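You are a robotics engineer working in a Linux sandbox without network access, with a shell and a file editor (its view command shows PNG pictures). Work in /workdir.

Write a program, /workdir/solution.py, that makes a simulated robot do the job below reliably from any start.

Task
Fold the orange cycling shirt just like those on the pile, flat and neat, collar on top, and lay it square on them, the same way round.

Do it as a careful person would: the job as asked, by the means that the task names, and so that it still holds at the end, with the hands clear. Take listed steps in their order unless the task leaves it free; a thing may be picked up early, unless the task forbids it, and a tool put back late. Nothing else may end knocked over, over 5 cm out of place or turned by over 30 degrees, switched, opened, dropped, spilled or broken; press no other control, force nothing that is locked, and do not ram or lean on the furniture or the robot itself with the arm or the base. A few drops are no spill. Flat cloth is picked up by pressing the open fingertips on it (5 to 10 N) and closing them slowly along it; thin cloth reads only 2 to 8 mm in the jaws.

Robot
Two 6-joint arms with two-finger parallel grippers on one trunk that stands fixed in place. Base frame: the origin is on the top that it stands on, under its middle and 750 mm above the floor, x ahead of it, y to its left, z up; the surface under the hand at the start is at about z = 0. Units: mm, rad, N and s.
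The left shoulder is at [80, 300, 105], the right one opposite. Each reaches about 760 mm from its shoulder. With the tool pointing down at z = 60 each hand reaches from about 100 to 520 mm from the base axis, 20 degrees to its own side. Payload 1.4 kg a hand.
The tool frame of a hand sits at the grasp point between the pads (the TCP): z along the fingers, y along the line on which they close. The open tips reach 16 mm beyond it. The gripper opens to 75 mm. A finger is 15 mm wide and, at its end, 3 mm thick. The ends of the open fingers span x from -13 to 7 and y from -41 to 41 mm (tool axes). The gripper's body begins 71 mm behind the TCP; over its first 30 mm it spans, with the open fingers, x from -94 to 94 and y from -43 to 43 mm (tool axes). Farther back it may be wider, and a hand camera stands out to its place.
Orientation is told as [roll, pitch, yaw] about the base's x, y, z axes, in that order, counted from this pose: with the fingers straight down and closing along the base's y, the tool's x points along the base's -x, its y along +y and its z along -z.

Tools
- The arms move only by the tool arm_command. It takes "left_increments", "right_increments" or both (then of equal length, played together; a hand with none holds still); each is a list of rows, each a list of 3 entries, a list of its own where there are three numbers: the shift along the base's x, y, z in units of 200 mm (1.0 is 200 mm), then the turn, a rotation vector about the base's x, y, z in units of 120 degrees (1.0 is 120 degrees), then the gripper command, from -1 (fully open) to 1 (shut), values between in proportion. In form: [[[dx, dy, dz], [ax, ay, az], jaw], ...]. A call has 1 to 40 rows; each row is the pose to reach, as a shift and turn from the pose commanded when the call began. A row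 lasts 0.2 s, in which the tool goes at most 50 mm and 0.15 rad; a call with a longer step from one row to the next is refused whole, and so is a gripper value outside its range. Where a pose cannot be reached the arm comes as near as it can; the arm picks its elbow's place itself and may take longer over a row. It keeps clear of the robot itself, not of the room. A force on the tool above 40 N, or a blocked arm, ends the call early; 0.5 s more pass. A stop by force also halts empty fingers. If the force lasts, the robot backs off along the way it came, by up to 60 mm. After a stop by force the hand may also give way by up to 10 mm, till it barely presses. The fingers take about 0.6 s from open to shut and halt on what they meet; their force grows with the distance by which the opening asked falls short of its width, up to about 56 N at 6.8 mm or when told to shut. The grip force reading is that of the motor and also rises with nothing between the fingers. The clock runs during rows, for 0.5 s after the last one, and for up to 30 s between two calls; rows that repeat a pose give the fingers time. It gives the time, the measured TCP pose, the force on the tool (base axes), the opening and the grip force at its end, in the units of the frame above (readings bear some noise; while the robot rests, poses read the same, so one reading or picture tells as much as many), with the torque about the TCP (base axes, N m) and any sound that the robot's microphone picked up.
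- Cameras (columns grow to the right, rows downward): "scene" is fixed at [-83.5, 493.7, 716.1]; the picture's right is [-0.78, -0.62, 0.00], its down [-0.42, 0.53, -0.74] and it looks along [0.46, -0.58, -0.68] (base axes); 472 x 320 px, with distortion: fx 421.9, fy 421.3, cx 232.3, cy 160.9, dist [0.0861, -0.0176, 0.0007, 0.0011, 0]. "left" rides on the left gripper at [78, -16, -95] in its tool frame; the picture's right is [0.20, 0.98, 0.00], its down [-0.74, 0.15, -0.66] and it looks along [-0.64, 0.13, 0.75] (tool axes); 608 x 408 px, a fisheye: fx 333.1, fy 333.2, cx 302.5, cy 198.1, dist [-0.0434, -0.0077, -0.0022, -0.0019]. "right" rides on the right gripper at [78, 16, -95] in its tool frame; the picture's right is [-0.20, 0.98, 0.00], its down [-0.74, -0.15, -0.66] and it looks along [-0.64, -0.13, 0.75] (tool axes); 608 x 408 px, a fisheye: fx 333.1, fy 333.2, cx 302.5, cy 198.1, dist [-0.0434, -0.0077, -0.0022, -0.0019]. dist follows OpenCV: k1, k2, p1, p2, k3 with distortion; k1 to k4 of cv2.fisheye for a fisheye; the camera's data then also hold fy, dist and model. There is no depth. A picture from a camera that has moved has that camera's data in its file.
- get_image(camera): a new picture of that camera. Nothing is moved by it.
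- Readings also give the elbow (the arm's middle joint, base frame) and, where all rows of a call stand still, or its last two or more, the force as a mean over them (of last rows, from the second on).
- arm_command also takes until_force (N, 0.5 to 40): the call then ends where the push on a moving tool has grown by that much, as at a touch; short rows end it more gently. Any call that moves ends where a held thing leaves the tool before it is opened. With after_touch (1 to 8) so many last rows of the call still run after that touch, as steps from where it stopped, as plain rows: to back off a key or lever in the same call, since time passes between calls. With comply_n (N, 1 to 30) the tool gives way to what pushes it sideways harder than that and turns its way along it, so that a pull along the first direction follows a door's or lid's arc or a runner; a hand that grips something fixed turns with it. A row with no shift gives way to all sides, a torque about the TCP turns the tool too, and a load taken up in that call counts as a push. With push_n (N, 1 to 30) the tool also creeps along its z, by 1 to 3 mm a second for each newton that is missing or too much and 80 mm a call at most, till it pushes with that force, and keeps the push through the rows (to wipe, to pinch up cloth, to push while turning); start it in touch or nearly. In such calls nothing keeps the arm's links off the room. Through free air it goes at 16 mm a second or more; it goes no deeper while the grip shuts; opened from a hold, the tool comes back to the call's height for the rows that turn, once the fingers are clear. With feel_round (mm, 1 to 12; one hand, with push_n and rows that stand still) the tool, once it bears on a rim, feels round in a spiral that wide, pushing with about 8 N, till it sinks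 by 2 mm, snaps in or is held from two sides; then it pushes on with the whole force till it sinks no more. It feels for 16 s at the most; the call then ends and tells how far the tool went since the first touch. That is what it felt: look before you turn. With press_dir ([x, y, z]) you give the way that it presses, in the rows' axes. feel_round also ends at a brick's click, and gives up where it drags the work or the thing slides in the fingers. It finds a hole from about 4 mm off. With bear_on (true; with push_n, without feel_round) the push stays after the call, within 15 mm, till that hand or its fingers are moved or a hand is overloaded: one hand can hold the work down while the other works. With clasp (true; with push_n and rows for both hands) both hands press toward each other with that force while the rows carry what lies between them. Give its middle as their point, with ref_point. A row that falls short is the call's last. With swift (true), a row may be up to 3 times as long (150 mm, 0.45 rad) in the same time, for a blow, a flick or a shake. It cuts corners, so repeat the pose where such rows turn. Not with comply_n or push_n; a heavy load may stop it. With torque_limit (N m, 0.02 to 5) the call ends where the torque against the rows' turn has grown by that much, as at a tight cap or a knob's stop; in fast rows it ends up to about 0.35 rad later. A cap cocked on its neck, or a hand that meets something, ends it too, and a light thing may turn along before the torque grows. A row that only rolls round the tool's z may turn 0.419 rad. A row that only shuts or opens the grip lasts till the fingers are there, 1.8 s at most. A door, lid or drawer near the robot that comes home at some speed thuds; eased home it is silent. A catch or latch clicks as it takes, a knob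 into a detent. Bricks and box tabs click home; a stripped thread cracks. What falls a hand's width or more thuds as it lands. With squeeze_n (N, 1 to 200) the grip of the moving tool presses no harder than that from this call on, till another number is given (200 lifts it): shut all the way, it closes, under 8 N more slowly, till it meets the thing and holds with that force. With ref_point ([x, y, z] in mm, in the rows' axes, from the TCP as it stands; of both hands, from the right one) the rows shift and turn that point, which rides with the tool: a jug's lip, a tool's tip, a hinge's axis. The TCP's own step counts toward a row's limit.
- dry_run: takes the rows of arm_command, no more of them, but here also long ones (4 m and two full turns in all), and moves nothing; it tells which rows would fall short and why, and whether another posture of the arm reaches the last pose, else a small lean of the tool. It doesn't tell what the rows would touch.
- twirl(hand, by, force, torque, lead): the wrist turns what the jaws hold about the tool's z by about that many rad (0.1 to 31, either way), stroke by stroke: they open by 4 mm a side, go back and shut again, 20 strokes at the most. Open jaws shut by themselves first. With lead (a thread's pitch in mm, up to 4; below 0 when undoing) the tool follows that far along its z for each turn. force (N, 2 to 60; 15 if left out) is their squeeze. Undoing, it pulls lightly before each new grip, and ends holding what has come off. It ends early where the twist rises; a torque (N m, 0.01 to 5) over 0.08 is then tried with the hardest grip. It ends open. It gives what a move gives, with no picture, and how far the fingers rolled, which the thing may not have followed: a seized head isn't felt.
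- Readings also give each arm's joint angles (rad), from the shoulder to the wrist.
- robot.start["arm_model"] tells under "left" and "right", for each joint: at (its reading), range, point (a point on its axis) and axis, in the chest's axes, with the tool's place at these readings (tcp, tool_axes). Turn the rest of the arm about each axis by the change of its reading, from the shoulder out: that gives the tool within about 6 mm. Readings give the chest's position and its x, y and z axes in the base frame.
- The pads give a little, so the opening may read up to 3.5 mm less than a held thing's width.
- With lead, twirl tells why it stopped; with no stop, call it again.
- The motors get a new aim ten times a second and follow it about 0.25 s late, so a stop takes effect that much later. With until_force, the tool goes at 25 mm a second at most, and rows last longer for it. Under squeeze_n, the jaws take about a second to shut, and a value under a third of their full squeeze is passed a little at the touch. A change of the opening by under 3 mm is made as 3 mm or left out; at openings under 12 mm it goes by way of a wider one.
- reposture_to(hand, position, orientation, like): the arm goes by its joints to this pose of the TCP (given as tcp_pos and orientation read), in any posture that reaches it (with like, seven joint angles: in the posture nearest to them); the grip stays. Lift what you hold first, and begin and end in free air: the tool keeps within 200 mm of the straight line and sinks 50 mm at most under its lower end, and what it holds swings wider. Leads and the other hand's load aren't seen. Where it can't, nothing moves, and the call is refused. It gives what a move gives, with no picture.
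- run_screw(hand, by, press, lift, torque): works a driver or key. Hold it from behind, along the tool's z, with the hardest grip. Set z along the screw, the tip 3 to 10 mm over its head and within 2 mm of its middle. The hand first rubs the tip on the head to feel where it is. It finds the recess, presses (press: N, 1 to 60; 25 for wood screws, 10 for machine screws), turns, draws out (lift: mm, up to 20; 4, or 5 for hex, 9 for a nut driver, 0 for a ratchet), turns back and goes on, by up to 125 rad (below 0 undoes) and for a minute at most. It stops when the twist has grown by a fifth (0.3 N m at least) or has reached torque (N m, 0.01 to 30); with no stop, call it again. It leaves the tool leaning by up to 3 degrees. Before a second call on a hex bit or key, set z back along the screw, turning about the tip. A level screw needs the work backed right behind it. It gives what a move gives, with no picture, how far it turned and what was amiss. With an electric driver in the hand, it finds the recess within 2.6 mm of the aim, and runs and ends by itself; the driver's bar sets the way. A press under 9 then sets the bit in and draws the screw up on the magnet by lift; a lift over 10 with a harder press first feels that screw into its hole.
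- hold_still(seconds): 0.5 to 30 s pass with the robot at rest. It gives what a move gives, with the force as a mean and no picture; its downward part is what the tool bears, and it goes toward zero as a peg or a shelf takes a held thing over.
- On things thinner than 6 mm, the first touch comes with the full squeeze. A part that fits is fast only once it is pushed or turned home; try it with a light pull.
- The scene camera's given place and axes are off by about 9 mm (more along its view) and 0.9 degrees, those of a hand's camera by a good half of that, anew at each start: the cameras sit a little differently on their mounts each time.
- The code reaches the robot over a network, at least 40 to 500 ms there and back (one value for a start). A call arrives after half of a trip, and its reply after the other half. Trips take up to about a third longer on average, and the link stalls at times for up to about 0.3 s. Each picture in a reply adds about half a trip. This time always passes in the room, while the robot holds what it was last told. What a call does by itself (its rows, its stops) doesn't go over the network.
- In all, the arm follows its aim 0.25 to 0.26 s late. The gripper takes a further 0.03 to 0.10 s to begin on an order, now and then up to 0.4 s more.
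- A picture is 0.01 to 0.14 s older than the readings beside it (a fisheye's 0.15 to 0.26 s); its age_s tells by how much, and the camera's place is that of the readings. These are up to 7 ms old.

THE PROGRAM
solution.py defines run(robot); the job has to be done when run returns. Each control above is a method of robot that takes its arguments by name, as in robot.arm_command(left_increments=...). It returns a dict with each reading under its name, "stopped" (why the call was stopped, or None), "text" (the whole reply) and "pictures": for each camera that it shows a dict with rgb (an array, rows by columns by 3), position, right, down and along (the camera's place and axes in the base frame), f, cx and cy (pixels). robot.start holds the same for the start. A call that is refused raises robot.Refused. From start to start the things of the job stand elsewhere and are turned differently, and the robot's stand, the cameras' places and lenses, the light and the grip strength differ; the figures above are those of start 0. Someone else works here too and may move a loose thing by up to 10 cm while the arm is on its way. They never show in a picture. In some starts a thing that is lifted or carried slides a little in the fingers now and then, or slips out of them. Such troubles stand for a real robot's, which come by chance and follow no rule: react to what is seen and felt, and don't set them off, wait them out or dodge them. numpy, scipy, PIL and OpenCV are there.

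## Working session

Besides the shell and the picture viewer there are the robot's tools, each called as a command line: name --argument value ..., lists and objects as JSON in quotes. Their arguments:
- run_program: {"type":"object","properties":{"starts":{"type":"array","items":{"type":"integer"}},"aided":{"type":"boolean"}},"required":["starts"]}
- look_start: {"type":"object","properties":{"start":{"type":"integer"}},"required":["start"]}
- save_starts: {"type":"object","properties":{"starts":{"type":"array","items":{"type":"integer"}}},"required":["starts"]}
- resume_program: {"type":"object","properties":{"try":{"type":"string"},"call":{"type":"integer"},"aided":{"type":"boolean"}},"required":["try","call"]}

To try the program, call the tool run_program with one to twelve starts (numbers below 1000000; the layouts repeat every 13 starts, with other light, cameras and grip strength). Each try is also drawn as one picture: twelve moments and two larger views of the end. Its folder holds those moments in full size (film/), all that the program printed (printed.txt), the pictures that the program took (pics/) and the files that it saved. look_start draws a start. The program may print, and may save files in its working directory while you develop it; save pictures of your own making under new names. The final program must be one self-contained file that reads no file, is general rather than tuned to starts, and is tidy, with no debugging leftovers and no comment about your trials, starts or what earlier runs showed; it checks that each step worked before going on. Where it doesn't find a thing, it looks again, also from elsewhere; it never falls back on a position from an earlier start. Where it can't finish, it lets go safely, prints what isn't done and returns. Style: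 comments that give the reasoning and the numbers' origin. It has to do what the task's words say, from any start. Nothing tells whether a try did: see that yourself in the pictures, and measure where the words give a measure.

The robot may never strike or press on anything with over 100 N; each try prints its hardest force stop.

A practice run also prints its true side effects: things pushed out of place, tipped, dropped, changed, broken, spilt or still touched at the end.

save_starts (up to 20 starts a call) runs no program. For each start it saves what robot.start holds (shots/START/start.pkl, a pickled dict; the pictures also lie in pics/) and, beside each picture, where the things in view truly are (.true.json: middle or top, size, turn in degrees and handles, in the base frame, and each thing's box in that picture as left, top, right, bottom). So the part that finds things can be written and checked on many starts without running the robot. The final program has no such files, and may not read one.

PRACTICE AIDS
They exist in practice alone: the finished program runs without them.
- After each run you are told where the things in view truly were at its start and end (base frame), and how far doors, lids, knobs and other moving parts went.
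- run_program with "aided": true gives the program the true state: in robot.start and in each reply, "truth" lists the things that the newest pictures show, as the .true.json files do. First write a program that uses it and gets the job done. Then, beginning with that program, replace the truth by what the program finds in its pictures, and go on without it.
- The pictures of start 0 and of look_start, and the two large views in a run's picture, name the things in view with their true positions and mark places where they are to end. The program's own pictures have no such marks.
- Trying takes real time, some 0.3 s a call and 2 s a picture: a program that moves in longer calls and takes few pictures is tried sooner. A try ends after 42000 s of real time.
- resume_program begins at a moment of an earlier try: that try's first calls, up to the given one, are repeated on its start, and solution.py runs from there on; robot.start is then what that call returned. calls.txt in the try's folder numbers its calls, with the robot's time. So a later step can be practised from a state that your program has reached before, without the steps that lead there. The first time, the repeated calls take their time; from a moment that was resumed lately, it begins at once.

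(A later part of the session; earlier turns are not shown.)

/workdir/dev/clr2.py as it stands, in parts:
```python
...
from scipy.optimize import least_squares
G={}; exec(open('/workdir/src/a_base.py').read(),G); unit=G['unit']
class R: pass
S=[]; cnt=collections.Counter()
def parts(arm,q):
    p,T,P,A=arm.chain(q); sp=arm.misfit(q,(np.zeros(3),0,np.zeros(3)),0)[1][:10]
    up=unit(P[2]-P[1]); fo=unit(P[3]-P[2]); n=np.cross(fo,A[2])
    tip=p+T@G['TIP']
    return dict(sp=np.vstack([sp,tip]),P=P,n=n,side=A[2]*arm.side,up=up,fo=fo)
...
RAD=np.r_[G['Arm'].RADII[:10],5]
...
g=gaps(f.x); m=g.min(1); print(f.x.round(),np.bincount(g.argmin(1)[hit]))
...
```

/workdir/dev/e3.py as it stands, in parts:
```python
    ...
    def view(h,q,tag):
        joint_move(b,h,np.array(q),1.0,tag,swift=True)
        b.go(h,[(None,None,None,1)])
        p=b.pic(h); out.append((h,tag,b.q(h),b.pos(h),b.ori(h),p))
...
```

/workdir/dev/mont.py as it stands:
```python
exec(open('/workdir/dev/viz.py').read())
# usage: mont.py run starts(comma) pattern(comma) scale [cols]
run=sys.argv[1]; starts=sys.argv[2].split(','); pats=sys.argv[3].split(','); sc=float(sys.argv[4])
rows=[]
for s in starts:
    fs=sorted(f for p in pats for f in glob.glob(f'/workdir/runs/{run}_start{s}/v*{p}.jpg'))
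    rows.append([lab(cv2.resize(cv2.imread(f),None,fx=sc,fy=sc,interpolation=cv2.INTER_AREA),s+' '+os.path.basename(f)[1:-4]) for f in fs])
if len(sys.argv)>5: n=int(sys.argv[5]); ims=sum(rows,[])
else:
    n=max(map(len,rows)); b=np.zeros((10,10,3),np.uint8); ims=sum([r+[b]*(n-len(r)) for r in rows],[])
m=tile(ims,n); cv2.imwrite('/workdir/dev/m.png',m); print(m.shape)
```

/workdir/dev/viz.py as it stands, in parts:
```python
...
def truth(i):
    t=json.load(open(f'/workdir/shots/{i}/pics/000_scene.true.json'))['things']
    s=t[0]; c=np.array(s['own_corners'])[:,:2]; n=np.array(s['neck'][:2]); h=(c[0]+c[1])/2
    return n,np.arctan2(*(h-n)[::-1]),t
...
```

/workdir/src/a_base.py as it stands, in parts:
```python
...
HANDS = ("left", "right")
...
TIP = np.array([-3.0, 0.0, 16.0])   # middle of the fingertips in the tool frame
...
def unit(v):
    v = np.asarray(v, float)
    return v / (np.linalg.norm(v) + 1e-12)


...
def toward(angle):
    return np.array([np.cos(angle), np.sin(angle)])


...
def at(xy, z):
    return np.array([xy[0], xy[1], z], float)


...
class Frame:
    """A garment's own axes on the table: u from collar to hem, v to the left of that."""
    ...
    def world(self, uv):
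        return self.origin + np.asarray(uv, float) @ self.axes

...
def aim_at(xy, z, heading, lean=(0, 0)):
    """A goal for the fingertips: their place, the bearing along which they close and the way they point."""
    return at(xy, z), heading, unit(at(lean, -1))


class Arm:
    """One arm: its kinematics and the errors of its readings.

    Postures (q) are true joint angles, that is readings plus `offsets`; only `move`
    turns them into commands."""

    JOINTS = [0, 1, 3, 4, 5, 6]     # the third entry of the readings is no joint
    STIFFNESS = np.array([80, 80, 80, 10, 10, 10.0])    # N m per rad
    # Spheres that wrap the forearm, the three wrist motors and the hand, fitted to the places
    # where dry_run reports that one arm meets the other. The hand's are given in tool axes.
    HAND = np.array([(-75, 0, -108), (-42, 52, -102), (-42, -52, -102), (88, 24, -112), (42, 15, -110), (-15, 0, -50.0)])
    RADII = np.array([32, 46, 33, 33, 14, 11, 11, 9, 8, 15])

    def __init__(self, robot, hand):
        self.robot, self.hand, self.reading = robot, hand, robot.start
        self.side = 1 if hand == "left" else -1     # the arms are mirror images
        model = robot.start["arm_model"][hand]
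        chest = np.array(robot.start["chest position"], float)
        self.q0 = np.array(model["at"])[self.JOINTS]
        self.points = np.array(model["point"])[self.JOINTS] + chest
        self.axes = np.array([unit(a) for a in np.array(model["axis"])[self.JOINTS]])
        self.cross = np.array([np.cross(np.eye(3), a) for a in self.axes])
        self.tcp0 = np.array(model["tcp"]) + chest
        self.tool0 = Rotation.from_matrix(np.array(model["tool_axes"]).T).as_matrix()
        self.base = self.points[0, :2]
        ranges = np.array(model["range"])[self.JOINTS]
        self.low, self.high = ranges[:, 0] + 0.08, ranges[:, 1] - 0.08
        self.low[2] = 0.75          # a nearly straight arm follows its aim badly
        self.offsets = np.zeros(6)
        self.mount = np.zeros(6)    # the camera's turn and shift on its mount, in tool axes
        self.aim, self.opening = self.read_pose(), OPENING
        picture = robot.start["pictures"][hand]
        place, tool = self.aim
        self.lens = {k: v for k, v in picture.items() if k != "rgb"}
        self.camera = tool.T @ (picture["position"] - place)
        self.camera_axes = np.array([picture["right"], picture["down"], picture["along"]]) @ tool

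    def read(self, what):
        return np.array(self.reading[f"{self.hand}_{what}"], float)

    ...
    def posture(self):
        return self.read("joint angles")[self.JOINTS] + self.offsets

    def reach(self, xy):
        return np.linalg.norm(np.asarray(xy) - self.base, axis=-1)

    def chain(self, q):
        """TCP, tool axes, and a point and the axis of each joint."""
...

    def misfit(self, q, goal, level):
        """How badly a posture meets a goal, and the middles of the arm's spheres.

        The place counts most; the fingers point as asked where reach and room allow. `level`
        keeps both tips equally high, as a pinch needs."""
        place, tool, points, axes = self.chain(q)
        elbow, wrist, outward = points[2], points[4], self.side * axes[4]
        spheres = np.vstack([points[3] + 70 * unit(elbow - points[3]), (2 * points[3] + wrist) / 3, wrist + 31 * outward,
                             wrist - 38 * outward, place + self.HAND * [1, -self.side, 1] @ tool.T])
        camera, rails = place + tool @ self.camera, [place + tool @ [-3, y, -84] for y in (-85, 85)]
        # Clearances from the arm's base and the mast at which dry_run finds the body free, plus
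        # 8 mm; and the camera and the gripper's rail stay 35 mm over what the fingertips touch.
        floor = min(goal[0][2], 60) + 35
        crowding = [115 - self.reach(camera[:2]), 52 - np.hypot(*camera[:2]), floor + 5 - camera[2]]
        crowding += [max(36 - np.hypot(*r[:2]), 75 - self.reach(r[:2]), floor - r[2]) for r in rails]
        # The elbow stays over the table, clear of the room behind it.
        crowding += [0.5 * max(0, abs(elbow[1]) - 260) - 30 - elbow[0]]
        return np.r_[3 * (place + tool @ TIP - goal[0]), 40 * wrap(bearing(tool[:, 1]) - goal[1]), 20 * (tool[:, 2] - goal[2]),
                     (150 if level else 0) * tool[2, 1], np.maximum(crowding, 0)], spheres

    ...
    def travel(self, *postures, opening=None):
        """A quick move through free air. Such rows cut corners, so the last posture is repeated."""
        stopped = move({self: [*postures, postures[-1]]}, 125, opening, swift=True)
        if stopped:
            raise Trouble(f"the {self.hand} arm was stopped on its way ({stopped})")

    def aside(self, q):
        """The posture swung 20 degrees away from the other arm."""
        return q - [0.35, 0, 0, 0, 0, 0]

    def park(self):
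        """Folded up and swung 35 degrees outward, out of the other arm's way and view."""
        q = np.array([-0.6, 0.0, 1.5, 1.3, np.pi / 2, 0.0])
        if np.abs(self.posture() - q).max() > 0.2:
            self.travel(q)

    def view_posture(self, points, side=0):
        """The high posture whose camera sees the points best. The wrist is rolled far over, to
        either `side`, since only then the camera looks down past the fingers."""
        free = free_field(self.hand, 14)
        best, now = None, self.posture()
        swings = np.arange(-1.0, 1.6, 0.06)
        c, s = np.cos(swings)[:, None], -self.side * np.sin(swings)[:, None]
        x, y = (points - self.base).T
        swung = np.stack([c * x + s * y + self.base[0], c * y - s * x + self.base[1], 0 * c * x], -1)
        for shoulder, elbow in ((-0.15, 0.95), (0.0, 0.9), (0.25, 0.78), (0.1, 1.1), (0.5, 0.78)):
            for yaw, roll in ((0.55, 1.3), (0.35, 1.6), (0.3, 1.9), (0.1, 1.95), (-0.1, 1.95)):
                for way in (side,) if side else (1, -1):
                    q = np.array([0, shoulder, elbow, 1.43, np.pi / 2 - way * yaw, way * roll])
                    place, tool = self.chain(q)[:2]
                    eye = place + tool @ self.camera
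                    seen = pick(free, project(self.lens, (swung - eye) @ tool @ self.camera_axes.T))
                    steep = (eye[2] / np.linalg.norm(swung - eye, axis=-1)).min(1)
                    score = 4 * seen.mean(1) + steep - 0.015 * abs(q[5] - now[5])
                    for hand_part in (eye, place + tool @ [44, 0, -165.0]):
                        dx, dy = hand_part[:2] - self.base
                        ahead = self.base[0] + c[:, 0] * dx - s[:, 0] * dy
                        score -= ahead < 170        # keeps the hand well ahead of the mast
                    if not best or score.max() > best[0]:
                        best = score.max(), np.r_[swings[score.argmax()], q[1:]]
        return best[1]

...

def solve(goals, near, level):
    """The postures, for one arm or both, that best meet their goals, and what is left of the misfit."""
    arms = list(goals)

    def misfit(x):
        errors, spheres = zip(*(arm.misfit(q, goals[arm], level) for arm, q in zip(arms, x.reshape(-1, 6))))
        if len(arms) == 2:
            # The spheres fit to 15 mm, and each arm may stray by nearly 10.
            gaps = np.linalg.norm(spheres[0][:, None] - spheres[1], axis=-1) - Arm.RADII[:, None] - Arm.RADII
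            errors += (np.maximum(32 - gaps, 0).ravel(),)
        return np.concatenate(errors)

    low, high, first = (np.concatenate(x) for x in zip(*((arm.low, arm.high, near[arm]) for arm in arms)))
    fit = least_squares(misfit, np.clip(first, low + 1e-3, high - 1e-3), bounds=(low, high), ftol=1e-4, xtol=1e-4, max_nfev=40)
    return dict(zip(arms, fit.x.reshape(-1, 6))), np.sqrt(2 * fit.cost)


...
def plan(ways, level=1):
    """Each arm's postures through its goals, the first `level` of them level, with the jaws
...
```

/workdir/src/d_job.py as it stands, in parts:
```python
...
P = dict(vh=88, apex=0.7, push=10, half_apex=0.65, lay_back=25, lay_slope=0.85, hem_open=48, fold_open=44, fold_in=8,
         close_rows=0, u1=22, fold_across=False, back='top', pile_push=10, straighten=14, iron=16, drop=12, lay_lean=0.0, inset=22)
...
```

```bash
cd /workdir; cat >> dev/clr2.py <<'E'
np.set_printoptions(precision=0,suppress=True,linewidth=200)
for i in np.where(hit&new&(m>24))[0]:
    a,b=S[i][1],S[i][2]
    print(round(m[i]),g[i],'still elbow',a['P'][2],'wr',a['P'][3],'| mover elbow',b['P'][2],'wr',b['P'][3],'tip',b['sp'][-1],'cam',b['sp'][7])
E
python3 dev/clr2.py | tail -n +10 | head -30
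```

```text
2 [-12.   5.  62.  73.]
3 [-9.  1. 15. 37.]
47 [59. 52. 47. 94.] still elbow [ 117. -312.  366.] wr [ 362. -364.  336.] | mover elbow [112. 116. 306.] wr [ 176. -111.  395.] tip [ 267. -255.  201.] cam [ 118. -207.  227.]
37 [282.  48. 207.  37.] still elbow [218. 354. 324.] wr [456. 436. 342.] | mover elbow [  59. -116.  312.] wr [ 57. 130. 259.] tip [140. 207.  30.] cam [145.  75. 118.]
73 [110.  84.  73. 184.] still elbow [ 123. -297.  366.] wr [ 374. -284.  340.] | mover elbow [ 91. 158. 337.] wr [137. -50. 473.] tip [ 223. -190.  274.] cam [211. -35. 308.]
71 [131.  82.  71. 164.] still elbow [ 123. -297.  366.] wr [ 374. -284.  340.] | mover elbow [ 84. 158. 338.] wr [120. -51. 474.] tip [ 192. -190.  269.] cam [151. -38. 294.]
44 [118.  52.  44. 183.] still elbow [ 222. -236.  320.] wr [ 455. -144.  340.] | mover elbow [ 96. 196. 353.] wr [175. -35. 417.] tip [191. -82. 161.] cam [ 70. -43. 256.]
32 [ 78.  32.  54. 165.] still elbow [ 222. -236.  320.] wr [ 455. -144.  340.] | mover elbow [106. 183. 347.] wr [198. -52. 356.] tip [186. -78.  98.] cam [ 89. -19. 209.]
49 [128.  55.  49.  89.] still elbow [ 79. 302. 369.] wr [330. 322. 354.] | mover elbow [  85. -138.  326.] wr [118.  83. 443.] tip [121. 208. 216.] cam [113.  55. 260.]
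28 [ 28. 198.  72. 262.] still elbow [ 148. -276.  359.] wr [ 390. -210.  334.] | mover elbow [184. 164. 312.] wr [341.  -8. 408.] tip [ 348. -132.  186.] cam [261. -17. 252.]
33 [ 88.  33.  49. 117.] still elbow [ 148. -276.  359.] wr [ 390. -210.  334.] | mover elbow [ 95. 144. 329.] wr [150. -92. 398.] tip [ 156. -137.  141.] cam [  52. -179.  254.]
29 [52. 29. 96. 54.] still elbow [  52. -302.  368.] wr [ 296. -248.  335.] | mover elbow [ 75. 138. 327.] wr [  98. -109.  279.] tip [ 103. -188.   31.] cam [172. -66. 107.]
51 [ 70.  74.  51. 137.] still elbow [  52. -302.  368.] wr [ 296. -248.  335.] | mover elbow [ 87. 155. 337.] wr [125. -55. 470.] tip [ 157. -219.  271.] cam [177. -63. 289.]
46 [ 46. 101.  53. 142.] still elbow [  52. -302.  368.] wr [ 296. -248.  335.] | mover elbow [ 91. 152. 334.] wr [135. -59. 465.] tip [ 184. -201.  253.] cam [196. -47. 289.]
26 [273.  26. 180.  34.] still elbow [168. 353. 349.] wr [394. 464. 339.] | mover elbow [  65. -108.  305.] wr [ 73. 142. 275.] tip [117. 210.  30.] cam [ 79.  74. 103.]
33 [ 59.  84.  33. 190.] still elbow [ 223. -246.  321.] wr [ 462. -166.  340.] | mover elbow [152. 159. 324.] wr [276. -29. 436.] tip [ 253. -145.  211.] cam [262.   9. 249.]
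34 [ 51.  91.  34. 271.] still elbow [ 223. -246.  321.] wr [ 462. -166.  340.] | mover elbow [156. 168. 327.] wr [286. -12. 445.] tip [ 360. -152.  240.] cam [243. -50. 271.]
40 [219.  40. 162.  44.] still elbow [201. 309. 340.] wr [452. 325. 338.] | mover elbow [ 48. -75. 271.] wr [ 36. 173. 314.] tip [ 88. 190.  62.] cam [ 34.  73. 155.]
28 [ 98.  28.  50. 110.] still elbow [  5. 283. 357.] wr [246. 356. 339.] | mover elbow [  67. -127.  320.] wr [ 77. 118. 381.] tip [149. 152. 138.] cam [132.  28. 236.]
28 [66. 28. 72. 40.] still elbow [  5. 283. 357.] wr [246. 356. 339.] | mover elbow [ 89. -92. 289.] wr [124. 158. 286.] tip [147. 196.  31.] cam [139.  68. 125.]
32 [79. 32. 37. 46.] still elbow [  5. 283. 357.] wr [246. 356. 339.] | mover elbow [  77. -112.  308.] wr [ 98. 123. 396.] tip [ 76. 207. 150.] cam [-17. 216. 279.]
34 [ 70.  62.  34. 192.] still elbow [ 142. -286.  361.] wr [ 390. -244.  338.] | mover elbow [109. 142. 325.] wr [176. -72. 441.] tip [ 273. -209.  245.] cam [229. -58. 267.]
64 [ 64.  90.  70. 216.] still elbow [ 212. -358.  327.] wr [ 447. -448.  337.] | mover elbow [150. 117. 295.] wr [257. -99. 368.] tip [ 361. -320.  277.] cam [ 409. -169.  266.]
38 [110.  38.  71. 118.] still elbow [ 212. -358.  327.] wr [ 447. -448.  337.] | mover elbow [129.  99. 285.] wr [ 209. -133.  345.] tip [ 284. -299.  161.] cam [ 190. -172.  163.]
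51 [134.  51.  81. 112.] still elbow [ 212. -358.  327.] wr [ 447. -448.  337.] | mover elbow [119. 118. 306.] wr [ 191. -107.  394.] tip [ 253. -296.  226.] cam [ 116. -220.  256.]
31 [70. 31. 68. 37.] still elbow [113. 288. 367.] wr [357. 233. 337.] | mover elbow [114. -88. 279.] wr [175. 157. 275.] tip [137. 228.  31.] cam [180.  90.  96.]
40 [ 95.  47.  40. 111.] still elbow [113. 288. 367.] wr [357. 233. 337.] | mover elbow [  84. -170.  344.] wr [129.  73. 396.] tip [190. 176. 167.] cam [166.  29. 221.]
34 [ 34. 151.  49. 171.] still elbow [113. 288. 367.] wr [357. 233. 337.] | mover elbow [ 162. -145.  311.] wr [291.  50. 405.] tip [266. 190. 198.] cam [204.  56. 258.]
54 [ 84.  55.  54. 154.] still elbow [113. 288. 367.] wr [357. 233. 337.] | mover elbow [ 118. -165.  337.] wr [207.  38. 456.] tip [194. 159. 228.] cam [142. 186. 376.]
30 [ 31. 113.  30. 302.] still elbow [ 197. -250.  337.] wr [ 434. -163.  336.] | mover elbow [148. 174. 332.] wr [273.  -5. 459.] tip [ 370. -142.  261.] cam [300.   0. 275.]
```

```bash
cd /workdir; cat > dev/clr3.py <<'E'
exec(open('/workdir/dev/clr2.py').read().split('for run,ss')[0])
np.set_printoptions(precision=0,suppress=True,linewidth=200)
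def feat(B,q):
    x=parts(B,q); p,T,P,A=B.chain(q); RAD=np.r_[B.RADII[:10],5]
    mast=np.hypot(*x['sp'][:,:2].T)-RAD; own=B.reach(x['sp'][4:,:2])-RAD[4:]
    d=P[2]-P[1]; t=np.clip((x['sp'][4:]-P[1])@d/(d@d),0,1); up=np.linalg.norm(x['sp'][4:]-P[1]-t[:,None]*d,axis=1)-RAD[4:]
    return mast,own,up,x
rows=[]
for run,ss in (('011',(4,5,6)),('009',(0,1,2,3,7,8))):
  for s in ss:
    o=pickle.load(open(f'/workdir/runs/{run}_start{s}/clear.pkl','rb'))
    r=R(); r.start=pickle.load(open(f'/workdir/shots/{s}/start.pkl','rb')); arms={h:G['Arm'](r,h) for h in G['HANDS']}
    for x in o:
        B=arms['left' if x['still']=='right' else 'right']
        m=re.findall(r'row (\d+): ([^;]*); short by ([\d.]+)',x['text'])
        if m and 'body' in m[0][1] and int(m[0][0])>1 and float(m[0][2])<15:
            mast,own,up,p=feat(B,x['q'][int(m[0][0])-1]); rows.append((mast.min(),mast.argmin(),p['sp'][mast.argmin(),2],own.min(),up.min(),up.argmin()+4,*p['P'][2]))
print(np.array(sorted(rows))[::3])
B=arms['left']
for q in ([-1,-.8,2.3,1.4,1.3,2.],[-1,-.75,2.5,1.3,1.3,2.]):
    mast,own,up,p=feat(B,np.array(q)); print(mast,own,up,p['P'][2],p['sp'][-1])
print(o[0]['text'][:600])
E
python3 dev/clr3.py; python3 - <<'E'
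import pickle,numpy as np
m=pickle.load(open('/workdir/runs/011_start1/moves.pkl','rb')); print(m[-1]['q'],m[-1]['text'][:400])
E
```

```text
[[  22.    0.  285.  342.  272.    7.   50.  138.  328.]
 [  77.    0.  269.  363.  228.    7.   67.  100.  298.]
 [  87.    7.  141.  362.  253.    7.  108.  124.  313.]
 [ 111.    0.  289.  415.  258.    6.   86.   88.  284.]
 [ 116.    7.  156.  408.  207.    7.  107.  -66.  253.]
 [ 139.    7.  166.  418.  203.    7.  131.   64.  240.]
 [ 148.    7.  168.  412.  198.    7.  146.   70.  242.]
 [ 165.    0.  233.  508.  308.    7.  114.   55.  234.]
 [ 219.    5.  194.   39.   48.    7.  -80. -410.  280.]
 [ 306.    0.  323.   41.   42.    7.  -53. -217.  315.]
 [ 320.    7.  171.   51.   50.    7.   -0. -285.  356.]
 [ 329.    7.  179.   41.   47.    7.   -6. -252.  349.]]
[278. 344. 422. 358. 381. 439. 338. 444. 422. 399. 425.] [ 78. 140.  58. 198. 160. 122. 163.] [125. 178. 110. 256. 215. 135. 149.] [-31. 157. 289.] [209. 376. 138.]
[294. 361. 434. 368. 382. 441. 339. 453. 429. 394. 411.] [ 78. 142.  59. 205. 165. 118. 151.] [ 87. 140.  77. 222. 180. 104. 137.] [-26. 165. 298.] [202. 364.  77.]
left hand would fall short: row 23, 24, 25, 26, 27, 28, 29, 30, 31, 32, 33, 34, 35, 36, 37, 38, 39, 40 (row 23: the arm would meet the other arm; short by 5.0 mm and 0.0 rad; no clear posture reaches the last pose from here)
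[-1.03  -0.747  2.342  1.44   1.278  1.997] time: 55.0
left_tcp_pos: [200.2, 365.4, 134.1]
left_orientation: [0.025, 0.311, 3.014]
left_wrist_force: [1.2, 0.1, 0.4]
left_wrist_torque: [-0.03, 0.0, -0.02]
left_finger_gap: 74.2
left_grip_force: 0.0
left_joint angles: [-1.03, -0.747, 0.0, 2.342, 1.44, 1.278, 1.997]
left_elbow: [-22.0, 162.7, 299.1]
left hand out of reach, approached as far as the arm can: row 1 (row 1: the arm would meet the r
```

```bash
cd /workdir; for s in 0 5 1; do echo "## $s"; grep -B2 -A4 "INPLACE" runs/010_start$s/log.txt | grep -E "INPLACE|t=|GAP" | sed -e 's/ q \[.*//; s/  */ /g; s/\. / /g; s/\.\]/]/g; s/\[ /[/g; s/ t=[0-9.]*//' | cut -c1-80 | tail -22; done
```

```text
## 0
GAP fold_sleeve 2.8
 r n=5 tip [185 -205 112] err [-0 -1 1] lean 9 hd 108 F [1.4 0.9 1.1] gap 30.0
 r n=2 tip [184 -205 61] err [-1 -0 5] lean 13 hd 111 F [-0.4 1.1 0.9] gap 30.0
INPLACE 480 3.49
 r n=4 tip [186 -204 5] err [0 1 5] lean 13 hd 111 F [0.5 1.1 3.5] gap 30.0
 r n=10 tip [185 -206 6] err [-15 -7 15] lean 13 hd 111 F [0.1 0 0.2] gap 4.6
 r n=2 tip [188 -204 20] err [2 0 -6] lean 13 hd 111 F [0.5 -0.3 -1.9] gap 4.6
GAP fold_sleeve 4.6
 l n=2 tip [515 70 59] err [-2 7 2] lean 19 hd 83 F [-2.8 1.5 0.2] gap 47.8
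 r n=2 tip [494 -128 59] err [2 3 2] lean 8 hd 82 F [2.5 1.6 1.6] gap 48.2
INPLACE 975 4.6
 l n=4 tip [515 68 6] err [-2 6 6] lean 15 hd 83 F [-5.3 2.4 1.3] gap 47.8
 r n=4 tip [495 -127 5] err [3 3 6] lean 3 hd 82 F [-2 -0.5 2.2] gap 48.2
 l n=11 tip [514 55 8] err [15 -16 38] lean 14 hd 82 F [-4.8 1.9 0.8] gap 7.3
 r n=11 tip [497 -112 6] err [9 22 32] lean 4 hd 83 F [-0.2 0.6 -0.1] gap 5.8
 l n=2 tip [261 66 57] err [5 6 0] lean 16 hd 144 F [2.3 -0.1 0.4] gap 44.2
 r n=2 tip [184 -57 57] err [1 -4 0] lean 18 hd 144 F [0.2 1.7 1 ] gap 44.2
INPLACE 622 2.05
 l n=4 tip [260 61 7] err [3 1 6] lean 17 hd 145 F [0.5 1.1 5.6] gap 44.2
 r n=4 tip [187 -52 11] err [3 0 10] lean 19 hd 144 F [-1.4 0.2 13.2] gap 44.2
 l n=10 tip [266 59 4] err [11 -19 20] lean 16 hd 145 F [-0.3 -1 9.9] gap 6.8
 r n=10 tip [189 -58 11] err [16 16 16] lean 19 hd 144 F [0.9 -0.8 11.5] gap 7.7
## 5
GAP fold_sleeve 2.9
 l n=2 tip [468 22 62] err [-3 0 5] lean 7 hd -53 F [-6.2 4.5 -1.7] gap 47.7
 r n=2 tip [579 -111 62] err [0 -1 5] lean 27 hd 129 F [3.6 0.5 1.7] gap 47.7
INPLACE 1050 11.35
 l n=4 tip [470 20 4] err [-1 -2 6] lean 1 hd -51 F [2.4 -2.8 0.9] gap 47.7
 r n=4 tip [578 -111 13] err [0 -1 11] lean 23 hd 129 F [-5.2 -1.3 1.8] gap 47.7
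 l n=18 tip [473 12 -3] err [23 -14 33] lean 3 hd -52 F [2.4 -1.8 8.9] gap 4.6
 r n=18 tip [569 -103 11] err [21 19 47] lean 22 hd 129 F [4.5 2.1 12.6] gap 6.8
 l n=2 tip [304 -127 62] err [-7 1 3] lean 21 hd 35 F [-0.2 -0.7 2 ] gap 44.2
 r n=2 tip [393 -241 63] err [1 0 6] lean 13 hd -148 F [0.4 -0.8 1.3] gap 44.2
INPLACE 621 20.61
 l n=4 tip [305 -129 10] err [-6 -2 7] lean 22 hd 35 F [-0.5 -1 3 ] gap 44.2
 r n=4 tip [394 -241 11] err [3 1 11] lean 13 hd -147 F [0.8 0.3 7.1] gap 44.0
 l n=17 tip [305 -122 0] err [10 -20 30] lean 19 hd 35 F [-0.6 2.7 6.9] gap 0.0
 r n=17 tip [401 -239 9] err [21 5 18] lean 13 hd -147 F [1.4 0.5 8.2] gap 2.4
 l n=2 tip [305 -121 55] err [-5 2 -3] lean 20 hd 37 F [-0.5 -0.3 0 ] gap 44.0
 r n=2 tip [403 -229 62] err [3 2 5] lean 12 hd -146 F [1.2 0.1 1.6] gap 44.4
INPLACE 843 13.27
 l n=4 tip [304 -124 10] err [-5 -0 9] lean 21 hd 37 F [1 -0.2 1.2] gap 44.0
 r n=4 tip [405 -229 14] err [4 3 14] lean 12 hd -146 F [1 0.3 9.1] gap 44.2
 l n=17 tip [301 -116 1] err [8 -17 28] lean 18 hd 37 F [-1.6 3.7 7 ] gap 0.0
 r n=17 tip [410 -227 14] err [22 7 20] lean 12 hd -145 F [0.3 1.7 8.4] gap 3.7
## 1
GAP tuck_in 2.2
 l n=2 tip [488 83 63] err [-2 0 6] lean 11 hd 96 F [4.1 -1.8 2 ] gap 48.2
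 r n=2 tip [487 -60 60] err [1 -1 2] lean 13 hd 84 F [0.1 -0.3 0.4] gap 48.2
INPLACE 932 19.83
 l n=4 tip [490 81 6] err [-1 -2 7] lean 5 hd 97 F [-4.3 2.6 3.5] gap 48.2
 r n=4 tip [486 -57 8] err [-1 2 8] lean 7 hd 83 F [-5 -3.1 0.9] gap 48.2
 l n=16 tip [491 73 4] err [10 -18 35] lean 6 hd 97 F [2.2 -1.7 10.4] gap 5.0
 r n=16 tip [486 -46 5] err [10 20 36] lean 8 hd 83 F [-0.2 1.5 7.8] gap 2.8
 l n=2 tip [248 63 62] err [1 0 4] lean 16 hd 161 F [-0.3 -0.7 1.3] gap 44.5
 r n=2 tip [222 -69 60] err [-0 -0 3] lean 20 hd 161 F [0.4 1.2 0 ] gap 44.2
INPLACE 700 1.95
 l n=4 tip [250 61 6] err [3 -2 5] lean 16 hd 162 F [0.8 -1.3 2.3] gap 44.5
 r n=4 tip [224 -65 12] err [1 4 11] lean 21 hd 161 F [-0.4 -0.8 8.1] gap 44.2
 l n=17 tip [254 64 3] err [18 -24 21] lean 15 hd 162 F [1 -0.7 7.1] gap 1.4
 r n=17 tip [226 -71 11] err [19 21 20] lean 19 hd 161 F [1.1 0.5 8.2] gap 3.6
 l n=2 tip [220 41 61] err [3 -3 4] lean 29 hd 165 F [-0.6 -0.6 1.8] gap 44.2
 r n=2 tip [221 -88 62] err [-2 0 5] lean 14 hd 176 F [-1 -0.1 1.6] gap 43.4
INPLACE 724 1.66
 l n=4 tip [222 38 15] err [5 -6 11] lean 30 hd 165 F [-1.4 -1.7 4 ] gap 44.2
 r n=4 tip [224 -85 10] err [-0 3 10] lean 15 hd 176 F [-0.9 -0.2 8.9] gap 43.4
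 l n=17 tip [224 49 7] err [19 -24 25] lean 26 hd 166 F [1 -1.7 7.3] gap 4.5
 r n=17 tip [226 -88 10] err [14 16 16] lean 14 hd 177 F [-0.5 0.9 9.4] gap 2.8
```

```bash
cd /workdir; python3 dev/mont.py 010 0,1,5,6 lay_pinchedl,lay_pinchedr 0.45 4
```

```text
(558, 1104, 3)
```

View /workdir/dev/m.png

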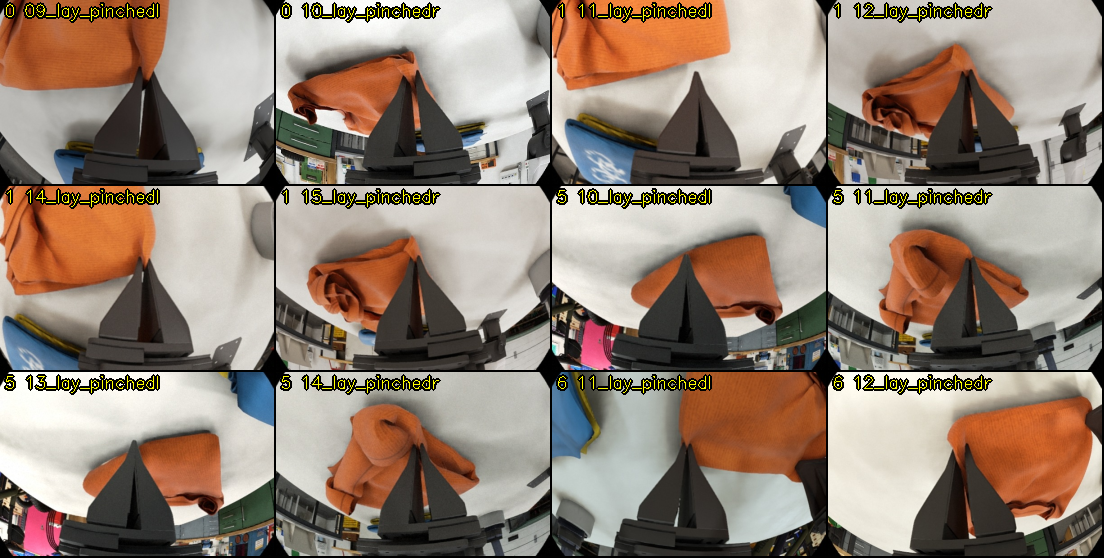

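```bash
cd /workdir; python3 - <<'E'
import re
p='src/a_base.py'; s=open(p).read()
s=s.replace('''    # Spheres that wrap the forearm, the three wrist motors and the hand, fitted to the places
    # where dry_run reports that one arm meets the other. The hand's are given in tool axes.
    HAND = np.array([(-75, 0, -108), (-42, 52, -102), (-42, -52, -102), (88, 24, -112), (42, 15, -110), (-15, 0, -50.0)])
    RADII = np.array([32, 46, 33, 33, 14, 11, 11, 9, 8, 15])
''','''    # Spheres that wrap the base, the upper arm, the forearm, the wrist and the hand, fitted to the
    # places where dry_run reports that one arm meets the other. The hand's are given in tool axes.
    HAND = np.array([(-75, 0, -108), (-42, 52, -102), (-42, -52, -102), (88, 24, -112), (42, 15, -110), (-15, 0, -50.0), TIP])
    RADII = np.array([57, 55, 55, 55, 55, 45, 45, 32, 46, 33, 33, 14, 11, 11, 9, 8, 15, 5])
''')
s=s.replace('''        self.low[2] = 0.75          # a nearly straight arm follows its aim badly
''','''        self.low[2] = 0.75          # a nearly straight arm follows its aim badly
        if hand == "right":
            self.low[0] = -0.36     # a bicycle's handlebar overhangs the table beside this elbow
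''')
old=s[s.index('    def misfit(self, q, goal, level):'):s.index('        camera, rails = place')]
new='''    def spheres(self, place, tool, points, axes):
        shoulder, elbow, forearm, wrist = points[1:5]
        ahead, outward = unit(forearm - elbow), self.side * axes[4]
        crank = elbow + 89 * np.cross(ahead, axes[2])
        return np.vstack([at(self.base, 40), np.linspace(shoulder, elbow, 4), crank, (crank + forearm) / 2 - 35 * ahead,
                          forearm - 70 * ahead, (2 * forearm + wrist) / 3, wrist + 31 * outward, wrist - 38 * outward,
                          place + self.HAND * [1, -self.side, 1] @ tool.T])

    def misfit(self, q, goal, level):
        """How badly a posture meets a goal, and the middles of the arm's spheres.

        The place counts most; the fingers point as asked where reach and room allow. `level`
        keeps both tips equally high, or as unequally as the goal has them, as a pinch needs."""
        place, tool, points, axes = self.chain(q)
        elbow, spheres = points[2], self.spheres(place, tool, points, axes)
'''
s=s.replace(old,new)
s=s.replace('''(150 if level else 0) * tool[2, 1], np.maximum(crowding, 0)], spheres''','''(150 if level else 0) * (tool[2, 1] - slope), np.maximum(crowding, 0)], spheres''')
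s=s.replace('''        crowding += [0.5 * max(0, abs(elbow[1]) - 260) - 30 - elbow[0]]
''','''        crowding += [0.5 * max(0, abs(elbow[1]) - 260) - 30 - elbow[0]]
        slope = np.clip(goal[2][:2] @ toward(goal[1]), -0.2, 0.2)
''')
old=s[s.index('    def aside(self, q):'):s.index('    def view_posture(')]
new='''    def aside(self, q):
        """The posture swung 20 degrees away from the other arm, if it may go so far."""
        return np.r_[max(q[0] - 0.35, min(q[0], -0.2)), q[1:]]

    def park(self):
        """Drawn up and swung outward, out of the other arm's way and view."""
        q, now = np.array([max(-0.5, self.low[0] + 0.15), -0.1, 1.5, 1.3, np.pi / 2, 0.0]), self.posture()
        if np.abs(now - q).max() > 0.2:
            self.travel(*[self.aside(now)] * (now[0] > 0.5), q)

'''
s=s.replace(old,new)
s=s.replace("swings = np.arange(-1.0, 1.6, 0.06)","swings = np.arange(max(-1.0, self.low[0] + 0.1), 1.6, 0.06)")
s=s.replace('''            # The spheres fit to 15 mm, and each arm may stray by nearly 10.
            gaps = np.linalg.norm(spheres[0][:, None] - spheres[1], axis=-1) - Arm.RADII[:, None] - Arm.RADII
            errors += (np.maximum(32 - gaps, 0).ravel(),)
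''','''            # The spheres fit to 15 mm, and each arm may stray by nearly 10.
            errors += (np.maximum(32 - gaps(*spheres), 0).ravel(),)
''')
s=s.replace('''def solve(goals, near, level):''','''def gaps(left, right):
    return np.linalg.norm(left[:, None] - right, axis=-1) - Arm.RADII[:, None] - Arm.RADII


def solve(goals, near, level):''')
open(p,'w').write(s)
E
cat > dev/map2.py <<'E'
import pickle,numpy as np,sys,time
G={}; exec(open('/workdir/src/a_base.py').read(),G); globals().update(G)
class R: pass
r=R(); r.start=pickle.load(open('/workdir/shots/4/start.pkl','rb')); arms=[Arm(r,h) for h in HANDS]
def gap(qa,qb): return gaps(*(a.spheres(*a.chain(np.array(q))) for a,q in zip(arms,(qa,qb)))).min()
def half(f,heads=(90,90)):
    ways={a:[aim_at(f.world([420,s*70]),2,f.angle+np.radians(h)),aim_at(f.world([22,s*64]),26,f.angle+np.radians(h))] for a,s,h in zip(arms,(1,-1),heads)}
    return plan(ways)
if __name__=='__main__':
    print('failed postures',[round(gap(*x)) for x in (([1.4,.9,.7,1.3,1.6,-1],[-.1,.3,1.8,1.1,1.6,-.9]),([1.4,1,.7,1,1.6,-1.1],[-.2,0,2.1,1,1.6,-.9]),([1.1,-.2,1.9,1.3,1.7,1.2],[1.1,-.1,1.9,1.3,1.4,1.1]))])
    exec(open('/workdir/dev/viz.py').read().split('def tile')[0].split('def truth')[1].join(['import json\ndef truth','']))
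    for i in (0,1,2,9,4,5,6,10,11,12):
        n,a,t=truth(i); f=Frame(n,a); t0=time.time()
        print(i,n,round(np.degrees(a)),'reach',[round(x.reach(f.world([420,s*70]))) for x,s in zip(arms,(1,-1))],[round(x.reach(f.world([22,s*64]))) for x,s in zip(arms,(1,-1))],{h:round(half(f,h)[1]) for h in ((90,90),(0,0),(0,90),(45,90),(45,135),(0,135))},round(time.time()-t0,1))
E
OMP_NUM_THREADS=1 python3 dev/map2.py
```

```text
failed postures [-27, 6, -8]
0 [78.  8.] -5 reach [514, 473] [235, 245] {(90, 90): 10, (0, 0): 12, (0, 90): 10, (45, 90): 9, (45, 135): 12, (0, 135): 12} 7.7
1 [94. 34.] 0 reach [495, 525] [210, 276] {(90, 90): 14, (0, 0): 12, (0, 90): 13, (45, 90): 13, (45, 135): 12, (0, 135): 12} 7.9
2 [71.  1.] -1 reach [493, 484] [238, 239] {(90, 90): 12, (0, 0): 12, (0, 90): 10, (45, 90): 10, (45, 135): 12, (0, 135): 12} 6.5
9 [86. 65.] -4 reach [489, 515] [180, 303] {(90, 90): 13, (0, 0): 11, (0, 90): 13, (45, 90): 13, (45, 135): 12, (0, 135): 11} 7.7
4 [ 301. -393.] 51 reach [557, 592] [668, 326] {(90, 90): 31, (0, 0): 38, (0, 90): 21, (45, 90): 22, (45, 135): 31, (0, 135): 30} 5.8
5 [ 268. -405.] 46 reach [575, 571] [669, 301] {(90, 90): 32, (0, 0): 36, (0, 90): 20, (45, 90): 28, (45, 135): 28, (0, 135): 26} 5.9
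6 [ 293. -365.] 30 reach [684, 637] [638, 304] {(90, 90): 82, (0, 0): 78, (0, 90): 65, (45, 90): 63, (45, 135): 77, (0, 135): 79} 4.1
10 [ 290. -404.] 39 reach [644, 611] [673, 319] {(90, 90): 64, (0, 0): 46, (0, 90): 35, (45, 90): 39, (45, 135): 45, (0, 135): 42} 5.0
11 [ 273. -378.] 39 reach [613, 599] [643, 293] {(90, 90): 37, (0, 0): 38, (0, 90): 25, (45, 90): 27, (45, 135): 32, (0, 135): 31} 4.4
12 [ 291. -401.] 50 reach [556, 581] [672, 320] {(90, 90): 31, (0, 0): 37, (0, 90): 20, (45, 90): 24, (45, 135): 29, (0, 135): 28} 5.9
```

```bash
cd /workdir; cat > dev/map3.py <<'E'
exec(open('/workdir/dev/map2.py').read().split("if __name__")[0])
def lay(f):
    ways={a:[aim_at(f.world([98,s*62]),54,f.angle,-.25*s*f.axes[1]),aim_at(f.world([-135,s*62]),270,f.angle,-.25*s*f.axes[1])] for a,s in zip(arms,(1,-1))}
    return plan(ways,0)[1]
x=int(sys.argv[1])
print('x',x,'dir -30 -15 0 15 30')
for y in (200,240,280,320): print(y,[(round(lay(f)),round(arms[1].reach(f.world([98,-62])))) for f in (Frame([x,y],np.radians(d)) for d in (-30,-15,0,15,30))])
E
for x in 300 340 380; do echo $x; done | OMP_NUM_THREADS=1 xargs -P2 -I{} sh -c 'python3 dev/map3.py {} > /tmp/m{}.txt'; cat /tmp/m300.txt /tmp/m340.txt /tmp/m380.txt
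```

```text
x 300 dir -30 -15 0 15 30
200 [(40, 494), (60, 523), (40, 553), (82, 583), (45, 610)]
240 [(28, 527), (48, 555), (30, 585), (54, 615), (89, 643)]
280 [(25, 560), (38, 588), (53, 618), (28, 648), (61, 676)]
320 [(26, 595), (25, 622), (45, 652), (54, 682), (28, 711)]
x 340 dir -30 -15 0 15 30
200 [(20, 519), (37, 548), (65, 578), (34, 608), (33, 634)]
240 [(21, 550), (27, 579), (54, 609), (77, 639), (37, 666)]
280 [(22, 582), (21, 611), (41, 641), (65, 671), (70, 698)]
320 [(24, 616), (23, 644), (25, 674), (51, 704), (72, 732)]
x 380 dir -30 -15 0 15 30
200 [(18, 545), (18, 575), (26, 605), (26, 634), (30, 660)]
240 [(20, 575), (19, 605), (24, 635), (25, 664), (25, 690)]
280 [(22, 606), (20, 635), (20, 666), (37, 695), (36, 722)]
320 [(24, 638), (23, 667), (25, 697), (38, 727), (59, 754)]
```

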